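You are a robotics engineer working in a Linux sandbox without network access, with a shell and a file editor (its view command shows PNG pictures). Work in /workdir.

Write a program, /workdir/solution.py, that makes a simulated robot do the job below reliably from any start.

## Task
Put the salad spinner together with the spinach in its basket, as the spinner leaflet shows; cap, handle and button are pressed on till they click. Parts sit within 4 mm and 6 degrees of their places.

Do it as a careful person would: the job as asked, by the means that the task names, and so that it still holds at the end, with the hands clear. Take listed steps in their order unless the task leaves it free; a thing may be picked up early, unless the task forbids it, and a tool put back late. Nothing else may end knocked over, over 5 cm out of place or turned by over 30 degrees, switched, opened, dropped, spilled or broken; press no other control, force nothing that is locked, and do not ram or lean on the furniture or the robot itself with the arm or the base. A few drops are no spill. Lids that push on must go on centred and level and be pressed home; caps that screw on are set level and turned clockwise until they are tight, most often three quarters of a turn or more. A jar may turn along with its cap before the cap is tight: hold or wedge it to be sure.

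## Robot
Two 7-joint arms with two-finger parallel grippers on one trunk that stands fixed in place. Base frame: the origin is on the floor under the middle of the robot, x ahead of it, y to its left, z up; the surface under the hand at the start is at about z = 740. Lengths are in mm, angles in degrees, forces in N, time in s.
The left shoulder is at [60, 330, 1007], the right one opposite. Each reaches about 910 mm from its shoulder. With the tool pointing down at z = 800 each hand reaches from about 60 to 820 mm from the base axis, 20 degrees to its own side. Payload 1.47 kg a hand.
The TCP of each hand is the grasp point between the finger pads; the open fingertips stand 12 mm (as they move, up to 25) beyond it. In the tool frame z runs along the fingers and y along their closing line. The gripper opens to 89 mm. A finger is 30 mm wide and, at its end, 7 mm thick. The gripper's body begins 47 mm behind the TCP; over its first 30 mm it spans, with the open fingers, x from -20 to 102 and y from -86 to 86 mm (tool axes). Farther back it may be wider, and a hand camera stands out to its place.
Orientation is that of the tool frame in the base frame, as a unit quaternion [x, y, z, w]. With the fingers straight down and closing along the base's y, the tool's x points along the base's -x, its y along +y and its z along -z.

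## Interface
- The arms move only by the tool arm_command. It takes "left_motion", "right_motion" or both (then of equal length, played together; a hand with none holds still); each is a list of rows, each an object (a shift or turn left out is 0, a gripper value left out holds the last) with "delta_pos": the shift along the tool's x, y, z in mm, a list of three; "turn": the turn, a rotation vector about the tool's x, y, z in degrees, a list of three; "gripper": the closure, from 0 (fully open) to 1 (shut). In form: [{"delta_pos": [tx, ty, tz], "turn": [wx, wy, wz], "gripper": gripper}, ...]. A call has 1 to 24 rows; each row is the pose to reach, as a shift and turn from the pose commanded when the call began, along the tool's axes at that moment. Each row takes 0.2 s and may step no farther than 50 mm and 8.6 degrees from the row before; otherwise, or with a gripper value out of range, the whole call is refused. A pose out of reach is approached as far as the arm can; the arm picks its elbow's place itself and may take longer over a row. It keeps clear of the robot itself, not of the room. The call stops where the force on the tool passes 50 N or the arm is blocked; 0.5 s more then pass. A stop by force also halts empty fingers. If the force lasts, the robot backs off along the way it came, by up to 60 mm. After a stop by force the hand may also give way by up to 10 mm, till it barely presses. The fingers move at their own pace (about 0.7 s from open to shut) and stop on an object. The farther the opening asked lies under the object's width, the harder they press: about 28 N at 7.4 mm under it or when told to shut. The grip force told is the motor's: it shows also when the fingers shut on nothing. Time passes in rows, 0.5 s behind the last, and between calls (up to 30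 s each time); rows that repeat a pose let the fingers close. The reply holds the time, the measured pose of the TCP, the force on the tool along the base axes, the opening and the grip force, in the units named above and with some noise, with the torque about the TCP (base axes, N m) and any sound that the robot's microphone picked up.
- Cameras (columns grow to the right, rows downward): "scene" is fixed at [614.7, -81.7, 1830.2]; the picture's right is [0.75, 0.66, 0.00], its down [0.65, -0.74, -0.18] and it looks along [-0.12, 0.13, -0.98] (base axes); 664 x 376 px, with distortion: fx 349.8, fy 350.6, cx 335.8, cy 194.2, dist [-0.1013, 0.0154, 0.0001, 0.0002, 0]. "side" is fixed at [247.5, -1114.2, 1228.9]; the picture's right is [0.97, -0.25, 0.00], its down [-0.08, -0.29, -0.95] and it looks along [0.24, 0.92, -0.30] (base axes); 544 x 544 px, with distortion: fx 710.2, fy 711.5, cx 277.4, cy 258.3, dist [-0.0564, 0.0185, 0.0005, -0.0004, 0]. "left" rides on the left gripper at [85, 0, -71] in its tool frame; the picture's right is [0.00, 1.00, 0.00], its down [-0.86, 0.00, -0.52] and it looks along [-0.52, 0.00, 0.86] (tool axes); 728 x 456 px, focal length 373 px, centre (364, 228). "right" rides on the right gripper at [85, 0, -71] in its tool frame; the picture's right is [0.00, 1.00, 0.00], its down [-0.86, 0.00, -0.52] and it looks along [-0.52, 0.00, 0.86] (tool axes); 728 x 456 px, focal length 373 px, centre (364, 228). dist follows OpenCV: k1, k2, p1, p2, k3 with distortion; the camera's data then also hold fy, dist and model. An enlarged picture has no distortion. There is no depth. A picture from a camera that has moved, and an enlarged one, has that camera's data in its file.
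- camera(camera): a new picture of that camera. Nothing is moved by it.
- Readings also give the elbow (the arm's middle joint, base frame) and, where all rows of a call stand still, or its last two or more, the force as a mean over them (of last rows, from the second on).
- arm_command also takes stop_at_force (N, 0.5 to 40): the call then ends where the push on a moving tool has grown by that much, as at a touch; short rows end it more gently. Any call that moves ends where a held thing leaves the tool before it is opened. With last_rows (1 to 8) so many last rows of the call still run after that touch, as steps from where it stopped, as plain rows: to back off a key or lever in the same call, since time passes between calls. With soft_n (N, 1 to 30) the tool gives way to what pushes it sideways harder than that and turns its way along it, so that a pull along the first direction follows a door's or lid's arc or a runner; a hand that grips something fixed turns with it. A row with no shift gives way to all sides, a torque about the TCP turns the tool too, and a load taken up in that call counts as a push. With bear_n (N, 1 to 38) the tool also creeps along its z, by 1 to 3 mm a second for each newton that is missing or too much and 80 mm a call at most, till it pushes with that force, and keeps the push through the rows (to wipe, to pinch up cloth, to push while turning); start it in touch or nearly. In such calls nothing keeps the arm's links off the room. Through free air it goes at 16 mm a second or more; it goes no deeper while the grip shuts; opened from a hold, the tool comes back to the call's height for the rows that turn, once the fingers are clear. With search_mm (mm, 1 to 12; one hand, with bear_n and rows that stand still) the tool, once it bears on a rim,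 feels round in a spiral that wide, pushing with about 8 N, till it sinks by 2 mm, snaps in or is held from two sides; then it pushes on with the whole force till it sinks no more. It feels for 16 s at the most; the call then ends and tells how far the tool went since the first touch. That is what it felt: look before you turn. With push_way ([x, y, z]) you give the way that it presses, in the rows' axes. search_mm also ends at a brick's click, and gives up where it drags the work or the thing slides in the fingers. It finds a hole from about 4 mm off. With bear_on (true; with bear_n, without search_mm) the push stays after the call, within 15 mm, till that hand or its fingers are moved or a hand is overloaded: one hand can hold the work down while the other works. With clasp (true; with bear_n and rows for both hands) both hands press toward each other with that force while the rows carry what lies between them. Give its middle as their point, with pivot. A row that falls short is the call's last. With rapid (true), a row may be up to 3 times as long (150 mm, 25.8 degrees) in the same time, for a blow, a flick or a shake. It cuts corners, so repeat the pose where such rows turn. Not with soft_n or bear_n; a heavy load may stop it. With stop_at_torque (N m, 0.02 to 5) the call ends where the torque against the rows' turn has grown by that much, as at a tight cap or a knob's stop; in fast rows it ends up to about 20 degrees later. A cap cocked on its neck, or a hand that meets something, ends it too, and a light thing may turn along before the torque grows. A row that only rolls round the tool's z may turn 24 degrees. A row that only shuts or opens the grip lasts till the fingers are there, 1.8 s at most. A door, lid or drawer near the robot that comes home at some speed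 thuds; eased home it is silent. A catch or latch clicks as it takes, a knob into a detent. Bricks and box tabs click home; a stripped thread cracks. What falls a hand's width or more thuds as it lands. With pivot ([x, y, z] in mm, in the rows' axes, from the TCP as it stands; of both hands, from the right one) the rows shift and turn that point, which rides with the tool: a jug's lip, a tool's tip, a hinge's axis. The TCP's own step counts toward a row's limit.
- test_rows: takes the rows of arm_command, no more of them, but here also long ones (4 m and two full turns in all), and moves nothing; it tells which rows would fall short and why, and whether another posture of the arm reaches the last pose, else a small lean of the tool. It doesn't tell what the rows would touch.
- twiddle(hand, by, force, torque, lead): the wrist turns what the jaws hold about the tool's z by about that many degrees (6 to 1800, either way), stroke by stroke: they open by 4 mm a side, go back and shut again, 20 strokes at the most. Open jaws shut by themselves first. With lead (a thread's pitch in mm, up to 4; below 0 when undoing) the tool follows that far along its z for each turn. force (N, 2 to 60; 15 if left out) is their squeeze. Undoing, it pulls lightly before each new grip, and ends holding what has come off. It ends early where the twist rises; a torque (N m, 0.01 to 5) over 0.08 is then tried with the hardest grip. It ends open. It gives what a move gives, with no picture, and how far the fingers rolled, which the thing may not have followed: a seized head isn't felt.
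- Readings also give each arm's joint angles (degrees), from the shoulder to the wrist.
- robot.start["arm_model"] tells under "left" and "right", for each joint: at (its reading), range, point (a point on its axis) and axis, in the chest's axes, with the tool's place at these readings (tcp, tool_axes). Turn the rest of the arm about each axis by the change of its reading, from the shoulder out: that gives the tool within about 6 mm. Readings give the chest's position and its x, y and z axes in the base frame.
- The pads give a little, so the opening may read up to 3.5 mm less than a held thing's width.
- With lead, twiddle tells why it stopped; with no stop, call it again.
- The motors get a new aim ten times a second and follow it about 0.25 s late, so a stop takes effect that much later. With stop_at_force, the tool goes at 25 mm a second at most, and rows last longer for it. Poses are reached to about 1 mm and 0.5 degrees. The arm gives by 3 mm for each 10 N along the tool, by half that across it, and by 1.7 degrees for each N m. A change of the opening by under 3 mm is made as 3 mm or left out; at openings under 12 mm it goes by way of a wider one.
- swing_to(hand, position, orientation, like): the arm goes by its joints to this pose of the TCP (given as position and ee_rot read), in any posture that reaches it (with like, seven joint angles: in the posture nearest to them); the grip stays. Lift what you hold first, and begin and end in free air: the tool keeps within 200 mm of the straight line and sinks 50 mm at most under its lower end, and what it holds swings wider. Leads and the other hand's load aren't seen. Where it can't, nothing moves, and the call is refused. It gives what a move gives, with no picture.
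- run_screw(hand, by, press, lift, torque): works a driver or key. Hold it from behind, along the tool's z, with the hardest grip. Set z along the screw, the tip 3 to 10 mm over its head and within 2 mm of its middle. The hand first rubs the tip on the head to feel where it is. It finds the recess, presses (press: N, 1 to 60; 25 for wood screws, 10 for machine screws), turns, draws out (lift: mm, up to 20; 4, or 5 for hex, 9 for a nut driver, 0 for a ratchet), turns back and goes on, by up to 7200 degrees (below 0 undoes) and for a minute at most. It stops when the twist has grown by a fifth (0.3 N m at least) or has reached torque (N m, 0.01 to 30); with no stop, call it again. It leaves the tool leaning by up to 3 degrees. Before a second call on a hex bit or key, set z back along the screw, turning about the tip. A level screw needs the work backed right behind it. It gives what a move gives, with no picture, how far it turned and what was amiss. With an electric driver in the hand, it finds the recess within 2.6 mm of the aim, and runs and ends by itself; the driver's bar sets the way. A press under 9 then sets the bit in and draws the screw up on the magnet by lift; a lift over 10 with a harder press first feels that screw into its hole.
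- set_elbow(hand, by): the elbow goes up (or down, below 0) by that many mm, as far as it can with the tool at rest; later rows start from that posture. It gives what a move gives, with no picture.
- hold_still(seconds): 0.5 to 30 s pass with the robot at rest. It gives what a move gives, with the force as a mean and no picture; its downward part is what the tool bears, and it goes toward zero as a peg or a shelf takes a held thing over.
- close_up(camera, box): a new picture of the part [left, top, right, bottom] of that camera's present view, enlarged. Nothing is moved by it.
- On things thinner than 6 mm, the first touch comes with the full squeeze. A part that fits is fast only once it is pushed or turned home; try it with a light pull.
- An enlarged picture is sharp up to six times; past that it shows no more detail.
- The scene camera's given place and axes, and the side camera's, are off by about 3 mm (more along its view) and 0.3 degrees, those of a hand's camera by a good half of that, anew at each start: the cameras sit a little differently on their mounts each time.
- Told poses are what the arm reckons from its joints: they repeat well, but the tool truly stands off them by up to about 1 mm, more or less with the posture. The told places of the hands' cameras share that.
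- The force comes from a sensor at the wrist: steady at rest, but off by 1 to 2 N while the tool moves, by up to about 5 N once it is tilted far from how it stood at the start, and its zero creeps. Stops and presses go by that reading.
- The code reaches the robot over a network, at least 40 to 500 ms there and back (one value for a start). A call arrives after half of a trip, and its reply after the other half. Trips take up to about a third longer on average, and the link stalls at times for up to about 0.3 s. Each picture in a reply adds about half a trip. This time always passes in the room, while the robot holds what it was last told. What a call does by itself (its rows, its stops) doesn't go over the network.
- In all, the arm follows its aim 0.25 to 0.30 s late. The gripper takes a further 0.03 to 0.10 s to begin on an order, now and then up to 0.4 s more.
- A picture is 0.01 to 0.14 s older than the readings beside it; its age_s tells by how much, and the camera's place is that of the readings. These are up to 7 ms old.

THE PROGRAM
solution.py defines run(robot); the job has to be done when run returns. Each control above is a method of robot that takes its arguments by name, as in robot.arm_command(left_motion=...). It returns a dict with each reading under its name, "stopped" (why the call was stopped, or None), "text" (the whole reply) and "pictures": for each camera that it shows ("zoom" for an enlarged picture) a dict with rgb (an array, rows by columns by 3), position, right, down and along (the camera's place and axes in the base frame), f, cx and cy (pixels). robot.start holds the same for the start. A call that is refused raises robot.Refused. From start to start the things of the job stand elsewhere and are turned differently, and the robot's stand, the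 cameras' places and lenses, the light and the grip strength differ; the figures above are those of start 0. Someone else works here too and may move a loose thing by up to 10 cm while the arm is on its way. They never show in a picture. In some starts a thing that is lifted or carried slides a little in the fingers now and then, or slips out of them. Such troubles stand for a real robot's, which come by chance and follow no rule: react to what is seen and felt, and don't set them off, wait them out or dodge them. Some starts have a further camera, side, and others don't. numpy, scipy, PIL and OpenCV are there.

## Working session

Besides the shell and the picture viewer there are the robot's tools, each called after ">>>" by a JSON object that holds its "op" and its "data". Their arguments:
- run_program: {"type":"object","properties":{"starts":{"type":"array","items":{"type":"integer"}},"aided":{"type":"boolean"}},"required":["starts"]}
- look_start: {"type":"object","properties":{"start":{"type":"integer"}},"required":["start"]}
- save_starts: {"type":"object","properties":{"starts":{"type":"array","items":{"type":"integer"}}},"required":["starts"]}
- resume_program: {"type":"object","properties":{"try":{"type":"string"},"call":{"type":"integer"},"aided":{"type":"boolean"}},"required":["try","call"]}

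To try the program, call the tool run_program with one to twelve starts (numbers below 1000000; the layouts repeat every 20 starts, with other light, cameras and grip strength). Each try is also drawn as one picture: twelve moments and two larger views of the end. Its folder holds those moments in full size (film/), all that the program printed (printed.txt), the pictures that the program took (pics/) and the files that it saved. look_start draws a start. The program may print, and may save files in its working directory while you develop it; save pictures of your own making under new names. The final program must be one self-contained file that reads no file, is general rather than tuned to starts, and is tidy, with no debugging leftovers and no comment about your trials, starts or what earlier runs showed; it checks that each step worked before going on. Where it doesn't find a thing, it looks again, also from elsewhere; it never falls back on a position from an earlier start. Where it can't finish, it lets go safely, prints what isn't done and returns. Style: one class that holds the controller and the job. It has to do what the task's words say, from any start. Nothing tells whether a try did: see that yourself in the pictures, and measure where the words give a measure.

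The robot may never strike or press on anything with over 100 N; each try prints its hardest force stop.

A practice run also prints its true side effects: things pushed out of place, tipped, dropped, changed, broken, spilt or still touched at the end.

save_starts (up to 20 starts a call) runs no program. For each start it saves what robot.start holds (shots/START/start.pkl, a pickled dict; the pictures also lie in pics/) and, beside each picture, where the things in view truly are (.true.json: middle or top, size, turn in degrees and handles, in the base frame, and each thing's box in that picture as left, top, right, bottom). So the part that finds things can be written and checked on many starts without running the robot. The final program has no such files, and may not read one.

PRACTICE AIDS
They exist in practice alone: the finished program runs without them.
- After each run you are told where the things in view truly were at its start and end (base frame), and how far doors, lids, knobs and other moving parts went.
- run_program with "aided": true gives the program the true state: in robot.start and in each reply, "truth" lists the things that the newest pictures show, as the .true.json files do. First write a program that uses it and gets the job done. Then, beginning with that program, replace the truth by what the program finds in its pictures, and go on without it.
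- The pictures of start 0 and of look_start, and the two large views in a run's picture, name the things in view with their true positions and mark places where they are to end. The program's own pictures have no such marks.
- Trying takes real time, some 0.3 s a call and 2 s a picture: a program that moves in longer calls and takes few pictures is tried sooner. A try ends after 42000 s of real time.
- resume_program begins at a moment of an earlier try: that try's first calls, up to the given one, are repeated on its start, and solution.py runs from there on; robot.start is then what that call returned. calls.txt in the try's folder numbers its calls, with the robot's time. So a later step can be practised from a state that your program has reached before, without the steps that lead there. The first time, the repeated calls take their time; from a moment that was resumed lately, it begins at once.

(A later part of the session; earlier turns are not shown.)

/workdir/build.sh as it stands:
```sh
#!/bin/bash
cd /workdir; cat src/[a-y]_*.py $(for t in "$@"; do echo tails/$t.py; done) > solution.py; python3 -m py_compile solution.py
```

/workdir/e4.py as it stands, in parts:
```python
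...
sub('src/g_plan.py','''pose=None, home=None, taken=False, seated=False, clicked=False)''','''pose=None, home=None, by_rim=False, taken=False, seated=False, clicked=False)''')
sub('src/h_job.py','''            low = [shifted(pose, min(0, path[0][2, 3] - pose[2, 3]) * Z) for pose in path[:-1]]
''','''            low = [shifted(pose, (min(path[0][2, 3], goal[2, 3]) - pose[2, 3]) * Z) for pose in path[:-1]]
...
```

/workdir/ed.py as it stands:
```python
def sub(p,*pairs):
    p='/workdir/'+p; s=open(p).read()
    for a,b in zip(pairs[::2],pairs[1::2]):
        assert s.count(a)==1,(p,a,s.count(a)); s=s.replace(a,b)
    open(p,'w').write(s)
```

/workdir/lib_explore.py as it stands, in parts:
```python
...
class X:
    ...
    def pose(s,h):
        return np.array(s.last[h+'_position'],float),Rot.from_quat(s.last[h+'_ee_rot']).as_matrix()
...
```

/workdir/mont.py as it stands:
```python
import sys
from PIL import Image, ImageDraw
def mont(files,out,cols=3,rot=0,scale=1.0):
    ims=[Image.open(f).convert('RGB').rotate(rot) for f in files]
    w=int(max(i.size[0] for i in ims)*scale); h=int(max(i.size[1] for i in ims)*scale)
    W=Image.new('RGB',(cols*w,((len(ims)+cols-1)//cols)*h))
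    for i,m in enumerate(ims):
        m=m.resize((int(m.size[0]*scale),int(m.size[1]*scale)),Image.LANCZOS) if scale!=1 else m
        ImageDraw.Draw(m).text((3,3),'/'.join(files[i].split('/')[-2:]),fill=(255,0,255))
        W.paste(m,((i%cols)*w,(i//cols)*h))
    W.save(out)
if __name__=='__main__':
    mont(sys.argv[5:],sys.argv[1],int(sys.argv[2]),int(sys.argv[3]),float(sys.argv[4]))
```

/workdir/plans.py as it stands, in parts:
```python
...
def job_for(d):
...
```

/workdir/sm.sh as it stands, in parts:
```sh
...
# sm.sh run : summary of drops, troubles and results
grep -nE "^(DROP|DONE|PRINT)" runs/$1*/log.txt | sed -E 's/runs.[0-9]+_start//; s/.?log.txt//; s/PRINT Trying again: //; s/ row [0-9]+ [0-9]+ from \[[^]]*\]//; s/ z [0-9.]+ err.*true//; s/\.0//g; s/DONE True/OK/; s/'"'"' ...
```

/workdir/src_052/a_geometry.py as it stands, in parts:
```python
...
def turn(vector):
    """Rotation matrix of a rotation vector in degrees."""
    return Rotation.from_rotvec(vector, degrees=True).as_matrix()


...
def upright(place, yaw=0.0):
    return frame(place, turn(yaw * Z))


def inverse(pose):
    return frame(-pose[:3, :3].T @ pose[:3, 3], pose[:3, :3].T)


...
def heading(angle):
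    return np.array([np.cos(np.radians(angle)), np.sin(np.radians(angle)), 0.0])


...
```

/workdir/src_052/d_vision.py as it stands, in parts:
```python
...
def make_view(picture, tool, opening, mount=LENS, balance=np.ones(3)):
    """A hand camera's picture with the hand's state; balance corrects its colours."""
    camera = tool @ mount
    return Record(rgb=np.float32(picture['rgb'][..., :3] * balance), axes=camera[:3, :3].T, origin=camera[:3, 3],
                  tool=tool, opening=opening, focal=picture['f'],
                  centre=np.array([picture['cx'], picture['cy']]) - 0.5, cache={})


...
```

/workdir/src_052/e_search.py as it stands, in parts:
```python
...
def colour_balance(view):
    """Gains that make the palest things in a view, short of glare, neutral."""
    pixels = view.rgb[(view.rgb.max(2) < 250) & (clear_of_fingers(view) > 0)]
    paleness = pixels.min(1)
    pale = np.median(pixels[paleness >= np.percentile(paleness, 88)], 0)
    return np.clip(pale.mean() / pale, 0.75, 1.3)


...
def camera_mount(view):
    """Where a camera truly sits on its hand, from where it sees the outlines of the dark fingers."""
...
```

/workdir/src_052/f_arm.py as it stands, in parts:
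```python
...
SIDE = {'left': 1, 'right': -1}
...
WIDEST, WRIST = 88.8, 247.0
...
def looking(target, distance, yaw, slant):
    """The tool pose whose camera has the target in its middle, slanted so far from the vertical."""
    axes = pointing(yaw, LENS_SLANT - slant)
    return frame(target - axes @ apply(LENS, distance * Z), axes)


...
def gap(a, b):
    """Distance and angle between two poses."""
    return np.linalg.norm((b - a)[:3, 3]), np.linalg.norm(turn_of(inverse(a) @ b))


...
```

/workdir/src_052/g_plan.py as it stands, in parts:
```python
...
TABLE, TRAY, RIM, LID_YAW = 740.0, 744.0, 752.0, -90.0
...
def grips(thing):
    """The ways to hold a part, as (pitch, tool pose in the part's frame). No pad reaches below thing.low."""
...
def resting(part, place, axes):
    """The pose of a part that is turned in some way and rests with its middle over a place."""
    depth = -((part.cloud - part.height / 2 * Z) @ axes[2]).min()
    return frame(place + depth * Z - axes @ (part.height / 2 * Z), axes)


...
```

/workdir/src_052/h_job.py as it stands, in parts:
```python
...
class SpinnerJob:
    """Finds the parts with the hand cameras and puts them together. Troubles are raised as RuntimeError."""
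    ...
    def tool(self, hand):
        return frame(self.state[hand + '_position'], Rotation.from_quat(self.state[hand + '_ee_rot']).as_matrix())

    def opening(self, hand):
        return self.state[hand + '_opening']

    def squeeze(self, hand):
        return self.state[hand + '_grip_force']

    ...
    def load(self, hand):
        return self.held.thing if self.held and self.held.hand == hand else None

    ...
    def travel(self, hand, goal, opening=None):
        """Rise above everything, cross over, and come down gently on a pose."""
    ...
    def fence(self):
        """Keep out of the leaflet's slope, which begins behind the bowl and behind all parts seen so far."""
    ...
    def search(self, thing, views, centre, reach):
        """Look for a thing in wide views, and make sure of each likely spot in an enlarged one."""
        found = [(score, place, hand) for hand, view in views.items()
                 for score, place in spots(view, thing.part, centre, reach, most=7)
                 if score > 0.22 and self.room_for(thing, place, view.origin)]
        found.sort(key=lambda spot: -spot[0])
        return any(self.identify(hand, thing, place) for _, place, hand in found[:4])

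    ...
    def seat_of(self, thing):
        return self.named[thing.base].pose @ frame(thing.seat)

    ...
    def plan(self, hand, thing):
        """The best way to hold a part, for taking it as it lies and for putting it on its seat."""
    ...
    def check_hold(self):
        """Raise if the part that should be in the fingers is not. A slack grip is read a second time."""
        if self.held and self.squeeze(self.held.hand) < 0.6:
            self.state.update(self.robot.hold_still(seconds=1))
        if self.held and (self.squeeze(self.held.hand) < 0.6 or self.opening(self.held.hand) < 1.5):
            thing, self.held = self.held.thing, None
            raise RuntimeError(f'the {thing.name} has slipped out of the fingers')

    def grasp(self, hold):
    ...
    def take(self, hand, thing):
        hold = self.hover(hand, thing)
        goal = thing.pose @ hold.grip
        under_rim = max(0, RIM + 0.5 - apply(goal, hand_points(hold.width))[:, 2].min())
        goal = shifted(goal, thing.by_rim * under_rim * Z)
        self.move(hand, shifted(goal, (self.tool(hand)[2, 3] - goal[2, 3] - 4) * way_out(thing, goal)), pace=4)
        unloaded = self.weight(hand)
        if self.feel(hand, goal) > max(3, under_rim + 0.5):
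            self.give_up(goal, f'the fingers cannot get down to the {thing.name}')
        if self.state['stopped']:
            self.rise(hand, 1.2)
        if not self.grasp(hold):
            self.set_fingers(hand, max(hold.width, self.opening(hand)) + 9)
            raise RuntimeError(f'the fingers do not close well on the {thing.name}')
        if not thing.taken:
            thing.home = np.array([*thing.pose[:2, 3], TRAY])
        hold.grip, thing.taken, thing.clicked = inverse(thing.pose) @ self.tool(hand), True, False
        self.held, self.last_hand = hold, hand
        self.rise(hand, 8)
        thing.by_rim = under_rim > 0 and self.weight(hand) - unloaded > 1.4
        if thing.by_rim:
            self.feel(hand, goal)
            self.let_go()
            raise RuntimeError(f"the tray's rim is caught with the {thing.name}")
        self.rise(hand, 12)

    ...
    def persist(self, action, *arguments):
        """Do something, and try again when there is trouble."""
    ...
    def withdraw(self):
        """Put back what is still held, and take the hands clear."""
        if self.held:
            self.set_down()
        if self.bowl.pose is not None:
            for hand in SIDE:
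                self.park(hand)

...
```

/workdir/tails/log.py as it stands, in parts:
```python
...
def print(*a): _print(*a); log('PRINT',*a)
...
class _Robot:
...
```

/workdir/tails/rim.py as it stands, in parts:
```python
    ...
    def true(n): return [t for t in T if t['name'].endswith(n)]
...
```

```bash
cd /workdir && grep -h "left the tool" runs/*/log.txt | sed -E 's/ J [-0-9 ]+/ /' | cut -c1-230 | head -50
```

```text
69 118s l find/look_at/travel 5 [440.8 229.5 807.1] yaw -180 lean 12 F [-0.1 -0.6 -0.7] o 37.3 0.0 ["left joints allow a turn about the tool's z of: [190.0, -170.0]", 'stopped in row 2 (left hand): the held thing left the tool; th
PRINT Trying again: the left arm was stopped: stopped in row 2 (left hand): the held thing left the tool; the commanded pose is now the measured one.
82 137s l take/rise 3 [442.  229.4 794.6] yaw -180 lean 12 F [-0.3 -0.5 -0.6] o 37.6 1.8 ["left joints allow a turn about the tool's z of: [190.0, -170.0]", 'stopped in row 1 (left hand): the held thing left the tool; the commande
PRINT Trying again: the left arm was stopped: stopped in row 1 (left hand): the held thing left the tool; the commanded pose is now the measured one.
58 111s l find/look_at/travel 5 [531.  210.5 795.4] yaw 105 lean 0 F [ 0.1  0.  -0.5] o 37.2 1.4 ['stopped in row 1 (left hand): the held thing left the tool; the commanded pose is now the measured one']
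90 163s l take/grasp 3 [618.4 376.6 780.4] yaw -105 lean 0 F [ 0.3 -0.2 -0.1] o 37.6 1.7 ['stopped in row 3 (left hand): the held thing left the tool; the commanded pose is now the measured one']
196 356s r put/travel 13 [574.1 -56.1 913.3] yaw 152 lean 1 F [-0.6  0.   0.1] o 0.0 22.8 ['heard: thud, thud', 'stopped in row 10 (right hand): the held thing left the tool; the commanded pose is now the measured one']
35 69s l put/travel 7 [623.3  26.6 882.3] yaw 166 lean 0 F [ 0.3  0.2 -0.1] o 0.0 23.0 ['stopped in row 7 (left hand): the held thing left the tool; the commanded pose is now the measured one']
35 62s l put/travel 5 [694.1 192.  882.4] yaw 165 lean 0 F [-0.6  0.3  0.3] o 0.0 22.7 ['stopped in row 5 (left hand): the held thing left the tool; the commanded pose is now the measured one']
260 461s r put/travel 11 [642.6 -70.7 918.2] yaw 88 lean 0 F [ 0.5 -0.3  0.3] o 0.0 22.5 ['heard: thud, thud, thud', 'stopped in row 10 (right hand): the held thing left the tool; the commanded pose is now the measured one']
88 151s l take/grasp 3 [586.4 424.6 779.9] yaw -135 lean 0 F [-0.3  0.4  0.2] o 38.0 7.3 ['stopped in row 3 (left hand): the held thing left the tool; the commanded pose is now the measured one']
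89 152s l take/rise 3 [586.7 425.  793.5] yaw -135 lean 0 F [-0.2 -0.2 -0.2] o 37.6 2.7 ['stopped in row 3 (left hand): the held thing left the tool; the commanded pose is now the measured one']
90 164s l take/grasp 3 [686.1 397.4 780.4] yaw -105 lean 0 F [ 0.3 -0.3  0.1] o 38.0 1.5 ['stopped in row 3 (left hand): the held thing left the tool; the commanded pose is now the measured one']
63 120s l put/travel 12 [612.8   8.1 888.7] yaw 91 lean 0 F [-0.2 -0.1 -0.5] o 37.2 0.0 ['heard: thud', 'stopped in row 12 (left hand): the held thing left the tool; the commanded pose is now the measured one']
109 206s l put/travel 17 [643.4 242.1 803.9] yaw 152 lean 0 F [ 0.4 -0.8  0.4] o 36.3 0.0 ['stopped in row 8 (left hand): the held thing left the tool; the commanded pose is now the measured one']
62 97s l take/grasp 3 [539.3 345.2 780.8] yaw 135 lean 0 F [0.1 0.  0.1] o 37.6 2.6 ['stopped in row 3 (left hand): the held thing left the tool; the commanded pose is now the measured one']
125 192s l take/grasp 3 [471.  321.8 780.3] yaw -165 lean 0 F [-0.1  0.  -0.5] o 37.6 2.8 ['stopped in row 3 (left hand): the held thing left the tool; the commanded pose is now the measured one']
144 224s l put/travel 16 [513.3 317.2 829. ] yaw 88 lean 0 F [0.1 0.  0.5] o 0.0 22.7 ['stopped in row 6 (left hand): the held thing left the tool; the commanded pose is now the measured one']
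164 254s l put/travel 14 [526.9 258.7 902.9] yaw -93 lean 0 F [-0.1 -0.4 -0.3] o 0.0 22.6 ['stopped in row 8 (left hand): the held thing left the tool; the commanded pose is now the measured one']
258 392s r put/travel 22 [485.7  17.2 881.4] yaw -153 lean 0 F [ 0.3 -0.8 -0.4] o 0.0 21.0 ['stopped in row 6 (right hand): the held thing left the tool; the commanded pose is now the measured one']
34 48s l put/travel 1 [513.4 248.  792.8] yaw 165 lean 0 F [-0.2  0.   0. ] o 0.0 22.5 ['stopped in row 1 (left hand): the held thing left the tool; the commanded pose is now the measured one']
35 62s l put/travel 12 [564.2 299.  796.9] yaw 150 lean 0 F [0.  0.1 0.2] o 0.0 22.5 ['stopped in row 1 (left hand): the held thing left the tool; the commanded pose is now the measured one']
187 286s r put/travel 8 [ 396.5 -145.8  838.1] yaw -83 lean 12 F [ 0.  -0.2 -0.2] o 0.0 21.5 ['stopped in row 5 (right hand): the held thing left the tool; the commanded pose is now the measured one']
587 949s r put/travel 18 [ 377.1 -102.3  839.6] yaw 159 lean 27 F [-0.5  0.2  0.1] o 0.0 22.7 ['stopped in row 8 (right hand): the held thing left the tool; the commanded pose is now the measured one']
247 402s l put/travel 10 [610.8  26.9 890.2] yaw 180 lean 0 F [-0.2 -0.5  0.5] o 42.8 0.2 ['stopped in row 10 (left hand): the held thing left the tool; the commanded pose is now the measured one']
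130 218s l <lambda>/fetch/take/grasp 3 [539.5 345.  779.8] yaw -135 lean 0 F [ 0.3 -0.4 -0.4] o 38.0 3.0 ['stopped in row 3 (left hand): the held thing left the tool; the commanded pose is now the measured one']
214 352s l <lambda>/fetch/take/grasp 3 [470.5 322.1 783.2] yaw 45 lean 1 F [ 0.3 -0.1 -0.6] o 37.6 1.3 ['stopped in row 3 (left hand): the held thing left the tool; the commanded pose is now the measured one']
301 507s l <lambda>/fetch/take/grasp 3 [501.9 196.7 783.6] yaw 30 lean 0 F [ 0.3  0.  -0.4] o 38.8 0.1 ['stopped in row 3 (left hand): the held thing left the tool; the commanded pose is now the measured one']
100 160s l <lambda>/fetch/take/grasp 3 [752.6 257.9 780. ] yaw 90 lean 0 F [-0.1 -0.2  0.6] o 37.9 2.7 ['stopped in row 3 (left hand): the held thing left the tool; the commanded pose is now the measured one']
101 161s l take/rise 3 [751.9 258.  799.2] yaw 90 lean 0 F [-0.3  0.3  0.1] o 36.4 0.1 ['stopped in row 3 (left hand): the held thing left the tool; the commanded pose is now the measured one']
103 188s l put/travel 11 [517.8 308.1 805.9] yaw 130 lean 0 F [-0.2 -1.   0.5] o 36.8 0.1 ['stopped in row 2 (left hand): the held thing left the tool; the commanded pose is now the measured one']
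82 132s l <lambda>/fetch/take/grasp 3 [551.5 109.9 780.1] yaw 105 lean 0 F [0.  0.  0.4] o 38.0 2.5 ['stopped in row 3 (left hand): the held thing left the tool; the commanded pose is now the measured one']
34 58s l put/travel 1 [694.2 193.9 793.3] yaw 135 lean 0 F [ 0.  -0.2  0.1] o 0.0 22.8 ['stopped in row 1 (left hand): the held thing left the tool; the commanded pose is now the measured one']
159 276s l put/travel 16 [593.  191.1 817.7] yaw -94 lean 0 F [ 0.  -0.2 -0.1] o 0.0 22.3 ['stopped in row 5 (left hand): the held thing left the tool; the commanded pose is now the measured one']
257 446s r gauge_base/look_at/travel 5 [ 518.  -211.6  811.7] yaw -132 lean 0 F [-0.4 -0.4  0.8] o 0.0 21.0 ['stopped in row 1 (right hand): the held thing left the tool; the commanded pose is now the measured one']
60 103s l fetch/take/grasp 3 [586.3 324.6 780.3] yaw 135 lean 0 F [-0.5  0.1  0.5] o 38.0 2.0 ['stopped in row 3 (left hand): the held thing left the tool; the commanded pose is now the measured one']
144 235s l put/travel 15 [484.9 168.9 870.7] yaw 178 lean 0 F [-0.6  0.5 -0.1] o 0.0 22.4 ['stopped in row 7 (left hand): the held thing left the tool; the commanded pose is now the measured one']
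61 102s l fetch/take/grasp 3 [586.8 323.7 780.7] yaw 135 lean 0 F [-0.2  0.  -0.3] o 37.6 3.7 ['stopped in row 3 (left hand): the held thing left the tool; the commanded pose is now the measured one']
63 116s l fetch/take/grasp 3 [558.4 185.3 781.4] yaw 105 lean 0 F [-0.3 -0.1 -0.1] o 37.3 0.1 ['stopped in row 3 (left hand): the held thing left the tool; the commanded pose is now the measured one']
62 108s l fetch/take/grasp 3 [524.8 203.7 780. ] yaw -75 lean 0 F [0.2 0.1 0. ] o 38.0 1.1 ['stopped in row 3 (left hand): the held thing left the tool; the commanded pose is now the measured one']
93 160s l fetch/take/grasp 3 [681.9 374.7 779.9] yaw -105 lean 0 F [-0.1  0.1 -0.2] o 36.8 0.5 ['stopped in row 3 (left hand): the held thing left the tool; the commanded pose is now the measured one']
122 201s l fetch/take/grasp 3 [467.6 329.8 780.3] yaw 180 lean 0 F [-0.4 -0.2 -0.2] o 37.2 0.5 ['stopped in row 3 (left hand): the held thing left the tool; the commanded pose is now the measured one']
156 264s l put/travel 15 [606.1 138.6 902.6] yaw 180 lean 0 F [ 0.7 -0.1  0.2] o 0.0 23.7 ['stopped in row 13 (left hand): the held thing left the tool; the commanded pose is now the measured one']
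230 415s r gauge_base/look_at/travel 6 [ 511.3 -175.   803.3] yaw 145 lean 1 F [-0.3  0.3  0.2] o 0.0 22.8 ['stopped in row 1 (right hand): the held thing left the tool; the commanded pose is now the measured one']
61 113s l fetch/take/grasp 3 [527.2 352.6 780.8] yaw -45 lean 0 F [0.1 0.2 0.2] o 37.6 0.6 ['stopped in row 3 (left hand): the held thing left the tool; the commanded pose is now the measured one']
203 312s r put/travel 18 [479.3 -85.2 816.5] yaw -135 lean 0 F [ 0.4  0.2 -0.8] o 0.0 21.0 ['stopped in row 10 (right hand): the held thing left the tool; the commanded pose is now the measured one']
182 302s r put/travel 12 [626.9 -72.5 889. ] yaw 180 lean 0 F [-0.3 -0.3 -0.1] o 0.0 20.1 ['stopped in row 6 (right hand): the held thing left the tool; the commanded pose is now the measured one']
58 576s r put/travel 10 [ 390.9 -136.7  916.5] yaw -99 lean 11 F [-0.1  0.2  0.2] o 0.0 22.6 ['stopped in row 9 (right hand): the held thing left the tool; the commanded pose is now the measured one']
20 409s r flip/set_down/travel 24 [ 409.1 -234.6  809.7] yaw 158 lean 49 F [-0.4  0.1 -0.2] o 0.0 20.6 ['stopped in row 10 (right hand): the held thing left the tool; the commanded pose is now the measured one']
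```

```bash
cd /workdir && cat > t60.py <<'EOF'
from plans import *
j=job_for('shots/4') if glob.glob('shots/4') else None
print(glob.glob('shots/*'))
print(j.bowl.pose[:3,3], j.leaflet_foot)
for s in j.steps: print(s.name, s.pose[:3,3] if s.pose is not None else None)
EOF
python3 t60.py; cat dev.py | head -30
```

```text
['shots/3', 'shots/8', 'shots/5', 'shots/17', 'shots/9', 'shots/2', 'shots/11', 'shots/13', 'shots/6', 'shots/14', 'shots/19', 'shots/7', 'shots/0', 'shots/10', 'shots/18', 'shots/15', 'shots/12', 'shots/16', 'shots/4', 'shots/1']
[642. -23. 740.] 805.0
basket [695. 193. 744.]
spinach [745. 337. 744.]
spinach [676. 321. 744.]
spinach [579. 181. 744.]
disc [567. 304. 744.]
lid [ 701. -248.  744.]
gear [ 654. -413.  744.]
wheel [ 533. -196.  744.]
cap [ 628. -367.  744.]
handle [ 548.98 -257.7   753.04]
button [ 578. -403.  744.]
import glob,pickle,json,sys
_src=''.join(open(f).read() for f in sorted(glob.glob('/workdir/src/[a-y]_*.py')))
exec(compile(_src,'/workdir/built.py','exec'))
open('/workdir/built.py','w').write(_src)
np.set_printoptions(precision=2,suppress=True,linewidth=200)
def load(f): return make_view(pickle.load(open(f,'rb')))
def overlay(view,items,others=(),gamma=0.8,s=1):
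    im=(255*(view.rgb/255)**gamma).astype(np.uint8)[:,:,::-1].copy()
    if s!=1: im=cv2.resize(im,None,fx=s,fy=s,interpolation=cv2.INTER_CUBIC)
    for shape,pose in items:
        P,_=contour(view,shape,pose,others)
        for q in (project(view,apply(pose,P))+0.5)*s-0.5: cv2.circle(im,(int(round(q[0]*8)),int(round(q[1]*8))),5,(255,0,255),-1,cv2.LINE_AA,3)
    return im
def sheet(ims,out,cols=3,scale=1):
    h=max(i.shape[0] for i in ims); w=max(i.shape[1] for i in ims)
    W=np.zeros((h*((len(ims)+cols-1)//cols),w*cols,3),np.uint8)
    for k,i in enumerate(ims): W[k//cols*h:k//cols*h+i.shape[0],k%cols*w:k%cols*w+i.shape[1]]=i
    if scale!=1: W=cv2.resize(W,None,fx=scale,fy=scale,interpolation=cv2.INTER_AREA)
    cv2.imwrite(out,W)
```

```bash
cd /workdir && cat > tails/peek.py <<'EOF'


def run(robot):
    print(robot.start['text'][-900:])
    for _ in range(2):
        r = robot.hold_still(seconds=1)
        print(r['right_opening'], r['right_grip_force'], r['right_position'])
    robot.camera(camera='right')
EOF
./build.sh peek; tail -8 solution.py; sed -n 380,398p runs/052_start704/calls.txt
```

```text
def run(robot):
    print(robot.start['text'][-900:])
    for _ in range(2):
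        r = robot.hold_still(seconds=1)
        print(r['right_opening'], r['right_grip_force'], r['right_position'])
    robot.camera(camera='right')
380 617.4 s close_up
381 618.6 s arm_command
382 621.2 s arm_command
383 622.2 s arm_command
384 623.0 s arm_command
385 624.0 s arm_command
386 624.9 s arm_command
387 629.4 s arm_command
388 629.5 s close_up
389 632.0 s close_up
390 633.8 s arm_command
391 634.8 s arm_command
392 639.4 s arm_command
393 640.4 s arm_command
394 641.8 s arm_command
395 643.0 s arm_command
396 644.6 s arm_command
397 645.8 s arm_command
398 645.9 s close_up
```

>>> {"op": "resume_program", "data": {"try": "052_start704", "call": 387}}

```text
start 704: the program ran to its end; ended at 633 s after 3 calls; force stops 0; side effects: sp brake is still touched; picture: runs/053_start704/film.png
truly, at the start (base frame, mm): spinner bowl middle [642.0, -23.0, 788.0], turned -89.0 degrees; spinner basket middle [695.0, 193.0, 780.0], turned -93.0 degrees; bunch of fresh spinach middle [745.0, 337.0, 764.0], turned -93.0 degrees; bunch of fresh spinach middle [676.0, 321.0, 764.0], turned -33.0 degrees; bunch of fresh spinach middle [579.0, 181.0, 764.0], turned 79.0 degrees; drive disc middle [567.0, 304.0, 765.0], turned -93.0 degrees; spinner lid middle [701.0, -248.0, 760.0], turned -90.0 degrees; small gear middle [654.0, -413.0, 752.0], turned 164.0 degrees; crank wheel middle [533.0, -196.0, 757.0], turned -132.0 degrees; axle cap middle [628.0, -367.0, 751.0], turned -75.0 degrees; crank handle middle [537.0, -271.0, 755.0], turned 84.0 degrees; brake button middle [578.0, -403.0, 759.0], turned 87.0 degrees; grey tray middle [632.0, 248.0, 745.0], turned -93.0 degrees
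truly, at the end (base frame, mm): spinner bowl middle [643.0, -23.0, 788.0], turned -89.0 degrees; spinner basket middle [642.0, -23.0, 784.0], turned -94.0 degrees; bunch of fresh spinach middle [668.0, -5.0, 771.0], turned -108.0 degrees; bunch of fresh spinach middle [613.0, -12.0, 771.0], turned -48.0 degrees; bunch of fresh spinach middle [640.0, -53.0, 771.0], turned 64.0 degrees; drive disc middle [642.0, -22.0, 835.0], turned -90.0 degrees; spinner lid middle [643.0, -24.0, 846.0], turned -90.0 degrees; small gear middle [642.0, -23.0, 847.0], turned -180.0 degrees; crank wheel middle [643.0, -67.0, 853.0], turned -90.0 degrees; axle cap middle [643.0, -67.0, 861.0], turned -31.0 degrees; crank handle middle [643.0, -88.0, 871.0], turned -55.0 degrees; brake button middle [587.0, 11.0, 951.0], turned 85.0 degrees; grey tray middle [632.0, 248.0, 745.0], turned -93.0 degrees; grey tray middle [648.0, -290.0, 745.0], turned -90.0 degrees; spinner leaflet middle [951.0, 52.0, 873.0], turned -86.0 degrees
time: 629.4
left_position: [642.6, 241.2, 1036.8]
left_ee_rot: [0.691, 0.692, -0.148, 0.146]
left_contact_force: [-0.8, 0.0, -0.4]
left_ft_torque: [-0.02, -0.12, 0.05]
left_opening: 88.8
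left_grip_force: 0.1
left_joint angles: [2.0, 21.7, -3.3, 80.1, 25.6, 80.0, 84.0]
left_elbow: [217.1, 328.2, 1259.9]
right_position: [594.8, 13.7, 920.9]
right_ee_rot: [0.992, 0.128, 0.001, 0.0]
right_contact_force: [0.6, -1.4, 0.3]
right_ft_torque: [0.23, 0.11, -0.01]
right_opening: 15.6
right_grip_force: 25.5
right_joint angles: [38.8, 35.4, -8.7, 75.5, 5.3, 69.4, 15.1]
right_elbow: [230.0, -203.1, 1216.0]
right joints allow a turn about the tool's z of: [170.0, -210.0]
chest position: [-0.1, -0.1, 1006.9]
chest axes: [[1.0, 0.0001, 0.0], [-0.0001, 1.0, 0.0], [0.0, 0.0, 1.0]]
15.6 25.6 [594.8, 13.5, 920.6]
15.6 24.8 [594.8, 13.5, 920.6]
```

```bash
cd /workdir; ./build.sh; md5sum solution.py; ls runs/053_start704 runs/053_start704/pics | tail; python3 mont.py v.png 2 0 1 runs/052_start704/pics/436_zoom.png runs/053_start704/pics/*right.png
```

```text
2a5cb8f322e3de64c2cd84f05f53751b  solution.py
calls.txt
film
film.png
pics
printed.txt
solution.py

runs/053_start704/pics:
439_right.json
439_right.png
```

View /workdir/v.png

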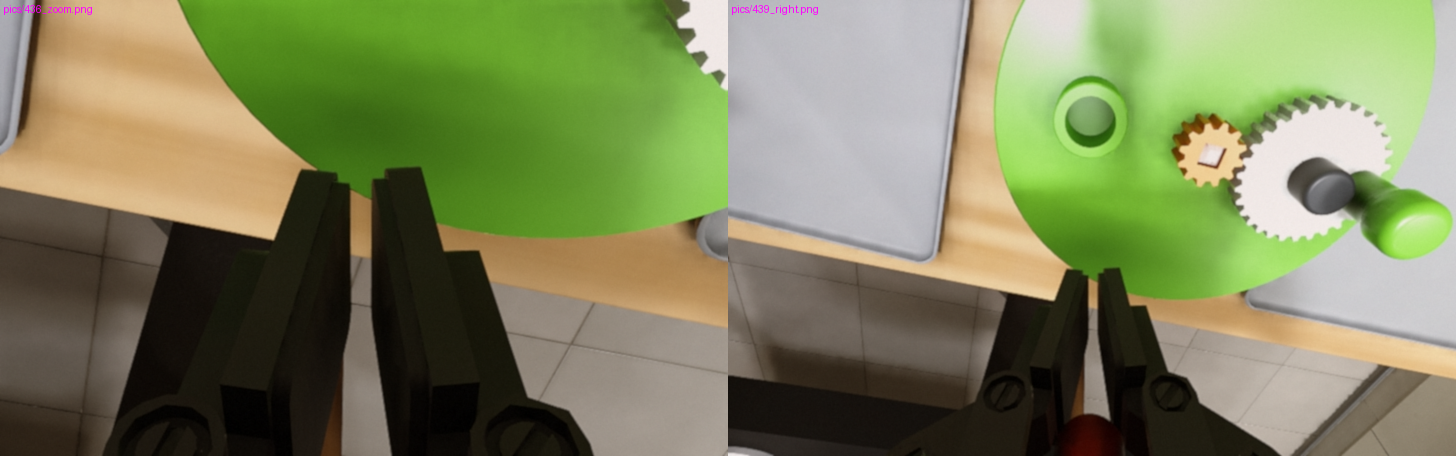

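```bash
cd /workdir && python3 - <<'EOF'
import glob,re,collections
import numpy as np
S=collections.defaultdict(list); O=collections.defaultdict(list)
for f in sorted(glob.glob('runs/0[3-5]*/log.txt')):
    L=open(f).read().split('\n'); last=None
    i=0
    while i<len(L):
        l=L[i]
        m=re.search(r' o ([0-9.]+) ([0-9.]+) J',l)
        if m: last=float(m.group(1))
        m=re.match(r'  MEASURE measure_hold \S+ (\w+) #(\d+) score ([-0-9.]+)',l)
        if m:
            s=float(m.group(3))
            m2=re.match(r'  MEASURE measure_hold \S+ (\w+) #(\d+) score ([-0-9.]+)',L[i+1])
            if m2 and m2.group(2)==m.group(2): s=max(s,float(m2.group(3))); i+=1
            S[m.group(1)].append((s,f[5:17])); O[m.group(1)].append(last)
        i+=1
for k in S:
    s=sorted(S[k]); print(k,len(s),[(round(a,2),b) for a,b in s[:4]],'med',s[len(s)//2][0],'open',min(O[k]),np.median(O[k]),max(O[k]))
EOF
grep -h "^DROP" runs/*/log.txt | grep -E "gear|cap|handle|button|wheel" | sed -E 's/ row [0-9]+ [0-9]+//; s/\.0//g' | cut -c1-130
```

```text
disc 30 [(0.66, '034_start7/l'), (0.67, '037_start214'), (0.68, '038_start228'), (0.71, '051_start603')] med 0.76 open 7.9 8.0 8.2
basket 28 [(0.47, '035_start15/'), (0.47, '036_start202'), (0.47, '039_start233'), (0.48, '037_start214')] med 0.53 open 20.7 21.25 22.1
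lid 28 [(0.68, '037_start214'), (0.68, '042_start403'), (0.68, '042_start410'), (0.69, '036_start200')] med 0.73 open 26.4 28.0 28.1
gear 24 [(0.62, '038_start229'), (0.63, '036_start204'), (0.65, '036_start206'), (0.65, '038_start232')] med 0.71 open 23.1 23.95 24.1
wheel 31 [(0.36, '036_start214'), (0.36, '044_start507'), (0.57, '042_start403'), (0.57, '045_start507')] med 0.63 open 6.7 6.8 6.9
cap 24 [(0.82, '038_start228'), (0.82, '038_start229'), (0.84, '036_start202'), (0.84, '037_start202')] med 0.92 open 18.4 18.8 18.9
handle 27 [(0.66, '036_start202'), (0.66, '038_start230'), (0.69, '036_start202'), (0.69, '039_start233')] med 0.75 open 22.3 22.7 22.9
button 25 [(0.71, '037_start202'), (0.73, '039_start239'), (0.73, '039_start239'), (0.74, '036_start202')] med 0.79 open 25.2 25.6 26.1
DROP gear from [543.4 -87.9 857. ] r 83 [([501, -199, 756], 'tilt', 90, 'r 202')]
DROP gear from [552.1 -53.7 888.9] r 48 [([433, -421, 756], 'tilt', 90, 'r 434')]
DROP wheel from [ 514.  -134.2  846.7] r 137 [([514, -132, 761], 'tilt', 17, 'r 135')]
DROP cap from [ 569.2 -138.5  832.4] r 128 [([657, -135, 749], 'tilt', 86, 'r 152')]
DROP cap from [597.3 -73.8 884.6] r 69 [([615, -56, 849], 'tilt', 86, 'r 64')]
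DROP button from [554. -63. 884.] r 56 [([472, -119, 752], 'tilt', 77, 'r 147')]
DROP gear from [570.  -45.8 879. ] r 49 [([586, -67, 847], 'tilt', 0, 'r 59')]
DROP wheel from [574.8 -65.5 880. ] r 62 [([373, 112, 29], 'tilt', 91, 'r 262')]
DROP gear from [487.1  -1.1 879. ] r 50 [([491, -19, 847], 'tilt', 0, 'r 66')]
DROP gear from [445.8  34.4 880. ] r 5 [([631, 33, 752], 'tilt', 90, 'r 181')]
DROP wheel from [ 402.1 -106.1  827.2] r 148 [([403, -155, 757], 'tilt', 0, 'r 194')]
DROP cap from [462.8 -57.3 894. ] r 92 [([481, -74, 749], 'tilt', 86, 'r 112')]
DROP handle from [ 429.3 -126.7  777.9] r 162 [([509, -117, 756], 'tilt', 93, 'r 162')]
DROP handle from [460.5 -63.1 864.7] r 97 [([293, -45, 751], 'tilt', 82, 'r 176')]
DROP button from [403.3 -12.2 870. ] r 66 [([438, 57, 851], 'tilt', 77, 'r 27')]
DROP gear from [654.2 -40.6 873.9] r 72 [([746, -73, 748], 'tilt', 180, 'r 151')]
DROP gear from [644.   71.9 879. ] r 44 [([660, 55, 847], 'tilt', 180, 'r 37')]
DROP wheel from [583.  -21.  864.8] r 71 [([461, -53, 753], 'tilt', 0, 'r 192')]
DROP cap from [642.3 -91.3 838.1] r 121 [([633, -111, 751], 'tilt', 0, 'r 140')]
DROP cap from [644.5  29.  902.6] r 10 [([652, 37, 847], 'tilt', 180, 'r 20')]
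DROP handle from [607.2 -89.3 853.2] r 121 [([523, -63, 751], 'tilt', 82, 'r 144')]
DROP handle from [541.8 -24.  876.5] r 106 [([618, -77, 751], 'tilt', 84, 'r 107')]
DROP button from [670.   58.4 913.5] r 46 [([777, -22, 756], 'tilt', 48, 'r 152')]
DROP gear from [488.3 -35.8 857. ] r 112 [([475, -30, 748], 'tilt', 0, 'r 108')]
DROP wheel from [500.9 105.1 880. ] r 30 [([473, 86, 862], 'tilt', 20, 'r 29')]
DROP cap from [511.2  -7.2 883.6] r 84 [([624, 30, 749], 'tilt', 86, 'r 132')]
DROP handle from [473.4 -14.7 871.1] r 94 [([488, -107, 755], 'tilt', 82, 'r 183')]
DROP handle from [483.3 -20.3 869.1] r 97 [([581, 134, 751], 'tilt', 82, 'r 100')]
DROP button from [491.8 130.9 881. ] r 56 [([463, 109, 851], 'tilt', 77, 'r 50')]
DROP gear from [ 475.6 -113.   857. ] r 99 [([507, -129, 748], 'tilt', 180, 'r 114')]
DROP gear from [509.8  32.3 880. ] r 50 [([508, 5, 847], 'tilt', 180, 'r 24')]
DROP wheel from [ 487.3 -121.6  857.2] r 106 [([423, -274, 761], 'tilt', 8, 'r 268')]
DROP cap from [ 492.2 -124.4  858.9] r 109 [([517, -130, 748], 'tilt', 180, 'r 116')]
DROP cap from [488.2 -30.3 893.2] r 16 [([493, -44, 860], 'tilt', 180, 'r 28')]
DROP handle from [ 461.4 -203.2  776.2] r 191 [([434, -177, 755], 'tilt', 84, 'r 173')]
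DROP handle from [480.  -99.6 884.2] r 85 [([471, -213, 755], 'tilt', 82, 'r 199')]
DROP button from [ 523.7 -115.9  881.6] r 104 [([596, -161, 756], 'tilt', 77, 'r 177')]
DROP gear from [485.6 -34.5 856.4] r 112 [([492, -12, 752], 'tilt', 90, 'r 89')]
DROP wheel from [500.9 107.  880. ] r 30 [([475, 93, 862], 'tilt', 20, 'r 29')]
DROP cap from [511.6  -6.7 883.6] r 85 [([611, 31, 749], 'tilt', 86, 'r 121')]
DROP cap from [487.3 -22.3 873.5] r 100 [([500, -29, 749], 'tilt', 86, 'r 106')]
DROP handle from [434.1 -67.3 827.1] r 159 [([330, -84, 758], 'tilt', 52, 'r 234')]
DROP handle from [449.3  16.5 893. ] r 79 [([685, -254, 55], 'tilt', 84, 'r 380')]
DROP button from [493.5 132.5 945.1] r 56 [([492, -191, 756], 'tilt', 77, 'r 268')]
DROP button from [481.9  72.2 942.7] r 18 [([632, 477, 755], 'tilt', 77, 'r 421')]
DROP gear from [ 468.3 -105.2  857. ] r 93 [([494, -132, 748], 'tilt', 180, 'r 116')]
DROP gear from [473.4 -70.2 880. ] r 58 [([485, -75, 847], 'tilt', 180, 'r 60')]
DROP wheel from [ 486.6 -122.5  857.2] r 107 [([435, -235, 757], 'tilt', 0, 'r 227')]
DROP cap from [ 492. -130.  852.] r 114 [([597, -74, 749], 'tilt', 87, 'r 117')]
DROP handle from [ 462.9 -130.2  877.7] r 118 [([709, -21, 751], 'tilt', 83, 'r 214')]
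DROP handle from [ 567.6 -178.3  783. ] r 178 [([470, -299, 755], 'tilt', 82, 'r 284')]
DROP button from [518.5 -85.4 907. ] r 73 [([516, -194, 759], 'tilt', 180, 'r 179')]
DROP button from [509.2 -83.9 923. ] r 69 [([568, -282, 756], 'tilt', 77, 'r 276')]
DROP gear from [ 561.6 -148.2  819.4] r 138 [([565, -193, 756], 'tilt', 90, 'r 182')]
DROP gear from [562.3 -44.  890.4] r 34 [([272, 13, 8], 'tilt', 180, 'r 300')]
DROP wheel from [552.8 -94.3 879.8] r 86 [([517, -105, 748], 'tilt', 163, 'r 109')]
DROP gear from [ 469.3 -108.8  802. ] r 144 [([468, -115, 752], 'tilt', 0, 'r 150')]
DROP gear from [451.9  -7.7 880. ] r 42 [([580, -286, 752], 'tilt', 0, 'r 345')]
DROP wheel from [407.1 -95.5 848.4] r 137 [([377, -162, 757], 'tilt', 0, 'r 209')]
DROP cap from [420.8 -30.  883. ] r 71 [([372, -171, 751], 'tilt', 0, 'r 220')]
DROP cap from [412.1 -99.2 822.4] r 139 [([397, -210, 753], 'tilt', 88, 'r 250')]
DROP handle from [ 384.6 -118.9  848.3] r 167 [([350, -193, 755], 'tilt', 82, 'r 248')]
DROP handle from [411.9 -94.6 848.1] r 134 [([452, -81, 751], 'tilt', 82, 'r 115')]
DROP button from [440.  -13.6 907. ] r 49 [([312, -21, 755], 'tilt', 180, 'r 149')]
DROP button from [447.  -44.7 926. ] r 79 [([351, 17, 752], 'tilt', 77, 'r 101')]
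DROP gear from [622.8   1.4 880. ] r 30 [([644, -348, 752], 'tilt', 0, 'r 377')]
DROP gear from [620.6  52.3 880. ] r 27 [([570, 55, 847], 'tilt', 180, 'r 69')]
DROP wheel from [583.4 -19.2 866.8] r 70 [([447, -68, 759], 'tilt', 12, 'r 210')]
DROP cap from [637.1  -9.2 884. ] r 38 [([701, -9, 847], 'tilt', 0, 'r 77')]
DROP cap from [622.2 -53.5 884. ] r 83 [([616, -164, 753], 'tilt', 88, 'r 194')]
DROP handle from [637.1 -39.  893. ] r 68 [([655, -248, 755], 'tilt', 82, 'r 278')]
DROP handle from [638.9 -78.9 858.9] r 108 [([641, -67, 751], 'tilt', 84, 'r 96')]
DROP button from [585.5 -41.5 882.9] r 85 [([507, -9, 755], 'tilt', 180, 'r 132')]
DROP button from [599.3  44.8 871.7] r 38 [([585, -203, 756], 'tilt', 77, 'r 237')]
DROP gear from [469.6 -93.4 858.7] r 81 [([515, -113, 752], 'tilt', 90, 'r 99')]
DROP gear from [ 528.  -145.4  842.7] r 133 [([658, -200, 756], 'tilt', 90, 'r 245')]
DROP wheel is now [([407, -67, 853], -88, 0)] believed lean 0
DROP wheel is now [([406, -66, 853], -91, 0)] believed lean 0
DROP flip trouble the wheel has slipped out of the fingers
DROP wheel is now [([408, -67, 853], -91, 0)] believed lean 0
DROP wheel is now [([498, -266, 752], -54, 163)] believed lean 102
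DROP wheel is now [([501, -276, 757], -85, 0)] believed lean 61
DROP wheel is now [([407, -66, 853], -91, 0)] believed lean 0
DROP wheel is now [([503, -250, 772], 0, 90)] believed lean 90
DROP wheel is now [([500, -254, 757], 101, 0)] believed lean 18
DROP wheel is now [([408, -67, 853], -91, 0)] believed lean 0
```

```bash
cd /workdir && nproc && cat > t61.py <<'EOF'
# feasibility of taking a small part that lies near the bowl
from plans import *
from multiprocessing import Pool
def case(a):
    lay,name,tilt,r,az=a
    j=job_for('shots/%d'%lay); t=j.named[name]; k=0
    for s in j.steps:
        if s is t: break
        if s.name=='spinach': s.seat=31.5*heading(120*k)+8*Z; k+=1
        s.pose=j.seat_of(s); s.seated=True
    t.taken=True
    t.pose=resting(t.part,j.bowl.pose[:3,3]+r*heading(az),turn((az*7+r*13)*Z)@turn(tilt*Y))
    out='-'
    for hand in SIDE:
        try:
            h=j.plan(hand,t); out='D' if h.tries else 'r'; break
        except RuntimeError: pass
    return out
if __name__=='__main__':
  with Pool() as P:
    for lay in map(int,sys.argv[1:]):
        print(lay,job_for('shots/%d'%lay).bowl.pose[:2,3])
        for name,tilt in (('gear',0),('gear',90),('cap',86),('handle',83),('button',77),('button',180)):
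            print('%-7s%4d'%(name,tilt),*['%d:'%r+''.join(P.map(case,[(lay,name,tilt,r,az) for az in range(0,360,30)])) for r in (95,105,118,135)],flush=True)
EOF
time OMP_NUM_THREADS=1 timeout 560 python3 t61.py 4 0
```

```text
2
4 [642. -23.]
gear      0 95:------------ 105:--r-rrrrrrr- 118:--rrrrrrrrr- 135:-rrrrrrrrrrr
gear     90 95:--rr--rrrr-- 105:--rrrrrrrrr- 118:--rrrrrrrrr- 135:-rrrrrrrrrrr
cap      86 95:------------ 105:--r-rrrrr-r- 118:--rrrrrrrrr- 135:-rrrrrrrrrrr
handle   83 95:--rrrrrrrrr- 105:--rrrrrrrrr- 118:--rrrrrrrrr- 135:-rrrDrrrDrDr
button   77 95:--rrrrrrrrr- 105:--rrrrrrrrr- 118:--rrrrrrrrr- 135:-rrDDDrDDDDr
button  180 95:------------ 105:--r-rrrr---- 118:--rrrrrrr-r- 135:--rrrrrrrrr-
0 [584.  96.]
gear      0 95:------------ 105:-rr-rrrrrrrr 118:-rrrrrrrrrrr 135:rrrrrrrrrrrr
gear     90 95:-r--r--r--r- 105:-rrrrrrrrrrr 118:rrrrrrrrrrrr 135:rrrrrrrrrrrr
cap      86 95:------------ 105:-rr-rrrrr-rr 118:-rrrrrrrrrrr 135:rrrrrrrrrrrr
handle   83 95:-rrrrrrrrrrr 105:-rrrrrrrrrrr 118:-rrrrrrrrrrr 135:rrDrDrDrDrDr
button   77 95:-rrrrrrrrrrr 105:-rrrrrrrrrrr 118:-rrrrrrrrrrr 135:rrDDDDDDDrDr
button  180 95:------------ 105:-rr-rrrr---r 118:-rrrrrrrr-rr 135:-rrrrrrrrrrr
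real	9m8.216s
user	17m18.628s
sys	0m6.984s
```

```bash
cd /workdir && cat ed.py && cat tails/wheel.py && python3 - <<'EOF'
from ed import sub
sub('src/h_job.py',
'''        """Raise if the part that should be in the fingers is not. A slack grip is read a second time."""
        if self.held and self.squeeze(self.held.hand) < 0.6:
            self.state.update(self.robot.hold_still(seconds=1))
        if self.held and (self.squeeze(self.held.hand) < 0.6 or self.opening(self.held.hand) < 1.5):
            thing, self.held = self.held.thing, None
            raise RuntimeError(f'the {thing.name} has slipped out of the fingers')
''',
'''        """Raise if the held part has left the fingers, or if they have closed so much farther that it has to be
        set down and taken anew. A slack grip is read a second time."""
        hold = self.held
        if not hold:
            return
        if self.squeeze(hold.hand) < 0.6:
            self.state.update(self.robot.hold_still(seconds=1))
        if self.squeeze(hold.hand) < 0.6 or self.opening(hold.hand) < 1.5:
            self.held = None
            raise RuntimeError(f'the {hold.thing.name} has slipped out of the fingers')
        if self.opening(hold.hand) < hold.opening - 6:
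            hold.opening, hold.width, hold.tries = self.opening(hold.hand), hold.width + 10, min(hold.tries, 0)
            raise RuntimeError(f'the {hold.thing.name} is no longer held as it was taken')
''',
'''        hold.grip, thing.taken, thing.clicked = inverse(thing.pose) @ self.tool(hand), True, False
        self.held, self.last_hand = hold, hand
''',
'''        hold.grip, hold.opening = inverse(thing.pose) @ self.tool(hand), self.opening(hand)
        self.held, self.last_hand, thing.taken, thing.clicked = hold, hand, True, False
''')
EOF
grep -n "hold.opening" src/h_job.py
```

```text
def sub(p,*pairs):
    p='/workdir/'+p; s=open(p).read()
    for a,b in zip(pairs[::2],pairs[1::2]):
        assert s.count(a)==1,(p,a,s.count(a)); s=s.replace(a,b)
    open(p,'w').write(s)

# ---- development: go on from a moment at which all up to the gear is seated and the wheel has fallen
def run(robot):
    base=pickle.load(open('/workdir/shots/7/start.pkl','rb'))
    R=_Robot(robot); R.start={**base,**robot.start,**robot.hold_still(seconds=1)}
    _D.job=j=SpinnerJob(R); t0=time.process_time()
    T=R.camera(camera='scene')['truth']
    log('TRUTH',[(t['name'],t['centre'],t['yaw'],t['tilt']) for t in T])
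    def true(n): return [t for t in T if t['name'].endswith(n)]
    b=true('bowl')[0]; j.bowl.pose=upright([*b['centre'][:2],TABLE],LID_YAW)
    lid=true('lid')[0]; yaw=lid['yaw']
    for t in j.steps:
        if t.name in('basket','spinach','disc','lid','gear'):
            t.pose=j.seat_of(t); t.pose=upright(t.pose[:3,3],yaw); t.seated=t.taken=True
        elif t.name!='wheel':
            q=true(t.name)
            if q and t.name!='handle': t.pose=upright([*q[0]['centre'][:2],TRAY])
    S=__import__('json').load(open('/workdir/shots/7/pics/000_scene.true.json'))['things']
    for t in j.steps:
        q=[s for s in S if s['name'].endswith(t.name)]
        if t.seated or t.name=='wheel': t.home=np.array([*q[0]['centre'][:2],TRAY])
    j.fence()
    w=j.named['wheel']; w.taken=True; w.pose=shifted(j.seat_of(w),40*Z)
    for hand in SIDE:
        j.travel(hand,looking(np.array([520,260*SIDE[hand],TRAY]),430,180,0),WIDEST)
        picture=j.robot.camera(camera=hand)['pictures'][hand]
        raw=make_view(picture,j.tool(hand),j.opening(hand))
        j.lens[hand]={'mount':camera_mount(raw),'balance':colour_balance(raw)}
    _lg=j.let_go
    def let_go():
        _lg(); j.robot.hold_still(seconds=1); q=[t for t in j.robot.camera(camera='scene')['truth'] if 'wheel' in t['name']]
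        log('DROP wheel is now',[(t['centre'],t['yaw'],t['tilt']) for t in q],'believed lean %.0f'%lean(w.pose))
    j.let_go=let_go
    try: j.persist(j.assemble,w); j.withdraw()
    except Exception: print(traceback.format_exc()[-900:])
    log('cpu',time.process_time()-t0,'calls',_D.calls)
506:        if self.opening(hold.hand) < hold.opening - 6:
507:            hold.opening, hold.width, hold.tries = self.opening(hold.hand), hold.width + 10, min(hold.tries, 0)
551:        hold.grip, hold.opening = inverse(thing.pose) @ self.tool(hand), self.opening(hand)
```

```bash
cd /workdir && cat > tails/jam.py <<'EOF'

# ---- development: go on from 052_start704 call 387, where the button is jammed between the finger links
def run(robot):
    base=pickle.load(open('/workdir/shots/4/start.pkl','rb'))
    R=_Robot(robot); R.start={**base,**robot.start,**robot.hold_still(seconds=1)}
    _D.job=j=SpinnerJob(R); t0=time.process_time()
    R.camera(camera='scene')
    j.bowl.pose=upright([643,-23,TABLE],LID_YAW)
    S=__import__('json').load(open('/workdir/shots/4/pics/000_scene.true.json'))['things']
    for t in j.steps:
        q=[s for s in S if s['name'].endswith(t.name)]
        t.home=np.array([*q[0]['centre'][:2],TRAY]) if q else np.array([578,-403,TRAY]); t.taken=True
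        if t.name!='button': t.pose=j.seat_of(t); t.seated=t.clicked=True
    b=j.named['button']; b.pose=upright(b.home); j.fence()
    hold=j.plan('right',b); hold.opening=25.6
    take=min((b.pose@g for p,g in grips(b) if p==0),key=lambda T:gap(T,j.tool('right'))[1])
    hold.grip=inverse(b.pose)@take; j.held=hold; j.last_hand='right'
    _lg=j.let_go
    def let_go():
        _lg(); j.robot.hold_still(seconds=1); q=[t for t in j.robot.camera(camera='scene')['truth'] if 'button' in t['name']]
        log('DROP button is now',[(t['centre'],t['yaw'],t['tilt']) for t in q])
        for hand in SIDE if not j.lens['left'] else ():
            j.travel(hand,looking(np.array([520,260*SIDE[hand],TRAY]),430,180,0),WIDEST)
            picture=j.robot.camera(camera=hand)['pictures'][hand]
            raw=make_view(picture,j.tool(hand),j.opening(hand))
            j.lens[hand]={'mount':camera_mount(raw),'balance':colour_balance(raw)}
    j.let_go=let_go
    try: j.persist(j.assemble,b); j.withdraw()
    except Exception: print(traceback.format_exc()[-900:])
    log('cpu',time.process_time()-t0,'calls',_D.calls)
EOF
./build.sh log jam
```

```text
(no output)
```

>>> {"op": "resume_program", "data": {"try": "052_start704", "call": 387, "aided": true}}

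```text
start 704: the program ran to its end; ended at 695 s after 38 calls; force stops 0; side effects: none; picture: runs/054_start704/film.png
truly, at the start (base frame, mm): spinner bowl middle [642.0, -23.0, 788.0], turned -89.0 degrees; spinner basket middle [695.0, 193.0, 780.0], turned -93.0 degrees; bunch of fresh spinach middle [745.0, 337.0, 764.0], turned -93.0 degrees; bunch of fresh spinach middle [676.0, 321.0, 764.0], turned -33.0 degrees; bunch of fresh spinach middle [579.0, 181.0, 764.0], turned 79.0 degrees; drive disc middle [567.0, 304.0, 765.0], turned -93.0 degrees; spinner lid middle [701.0, -248.0, 760.0], turned -90.0 degrees; small gear middle [654.0, -413.0, 752.0], turned 164.0 degrees; crank wheel middle [533.0, -196.0, 757.0], turned -132.0 degrees; axle cap middle [628.0, -367.0, 751.0], turned -75.0 degrees; crank handle middle [537.0, -271.0, 755.0], turned 84.0 degrees; brake button middle [578.0, -403.0, 759.0], turned 87.0 degrees; grey tray middle [632.0, 248.0, 745.0], turned -93.0 degrees
truly, at the end (base frame, mm): spinner bowl middle [642.0, -23.0, 788.0], turned -89.0 degrees; spinner basket middle [642.0, -23.0, 784.0], turned -94.0 degrees; bunch of fresh spinach middle [668.0, -5.0, 771.0], turned -108.0 degrees; bunch of fresh spinach middle [613.0, -12.0, 771.0], turned -48.0 degrees; bunch of fresh spinach middle [640.0, -53.0, 771.0], turned 64.0 degrees; drive disc middle [642.0, -22.0, 835.0], turned -90.0 degrees; spinner lid middle [643.0, -23.0, 846.0], turned -90.0 degrees; small gear middle [642.0, -22.0, 847.0], turned -180.0 degrees; crank wheel middle [642.0, -66.0, 853.0], turned -90.0 degrees; axle cap middle [642.0, -65.0, 861.0], turned -32.0 degrees; crank handle middle [642.0, -87.0, 871.0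], turned -55.0 degrees; brake button middle [643.0, 27.0, 855.0], turned 88.0 degrees; grey tray middle [648.0, -290.0, 745.0], turned -90.0 degrees; grey tray middle [632.0, 248.0, 745.0], turned -93.0 degrees; spinner leaflet middle [951.0, 52.0, 873.0], turned -86.0 degrees
```

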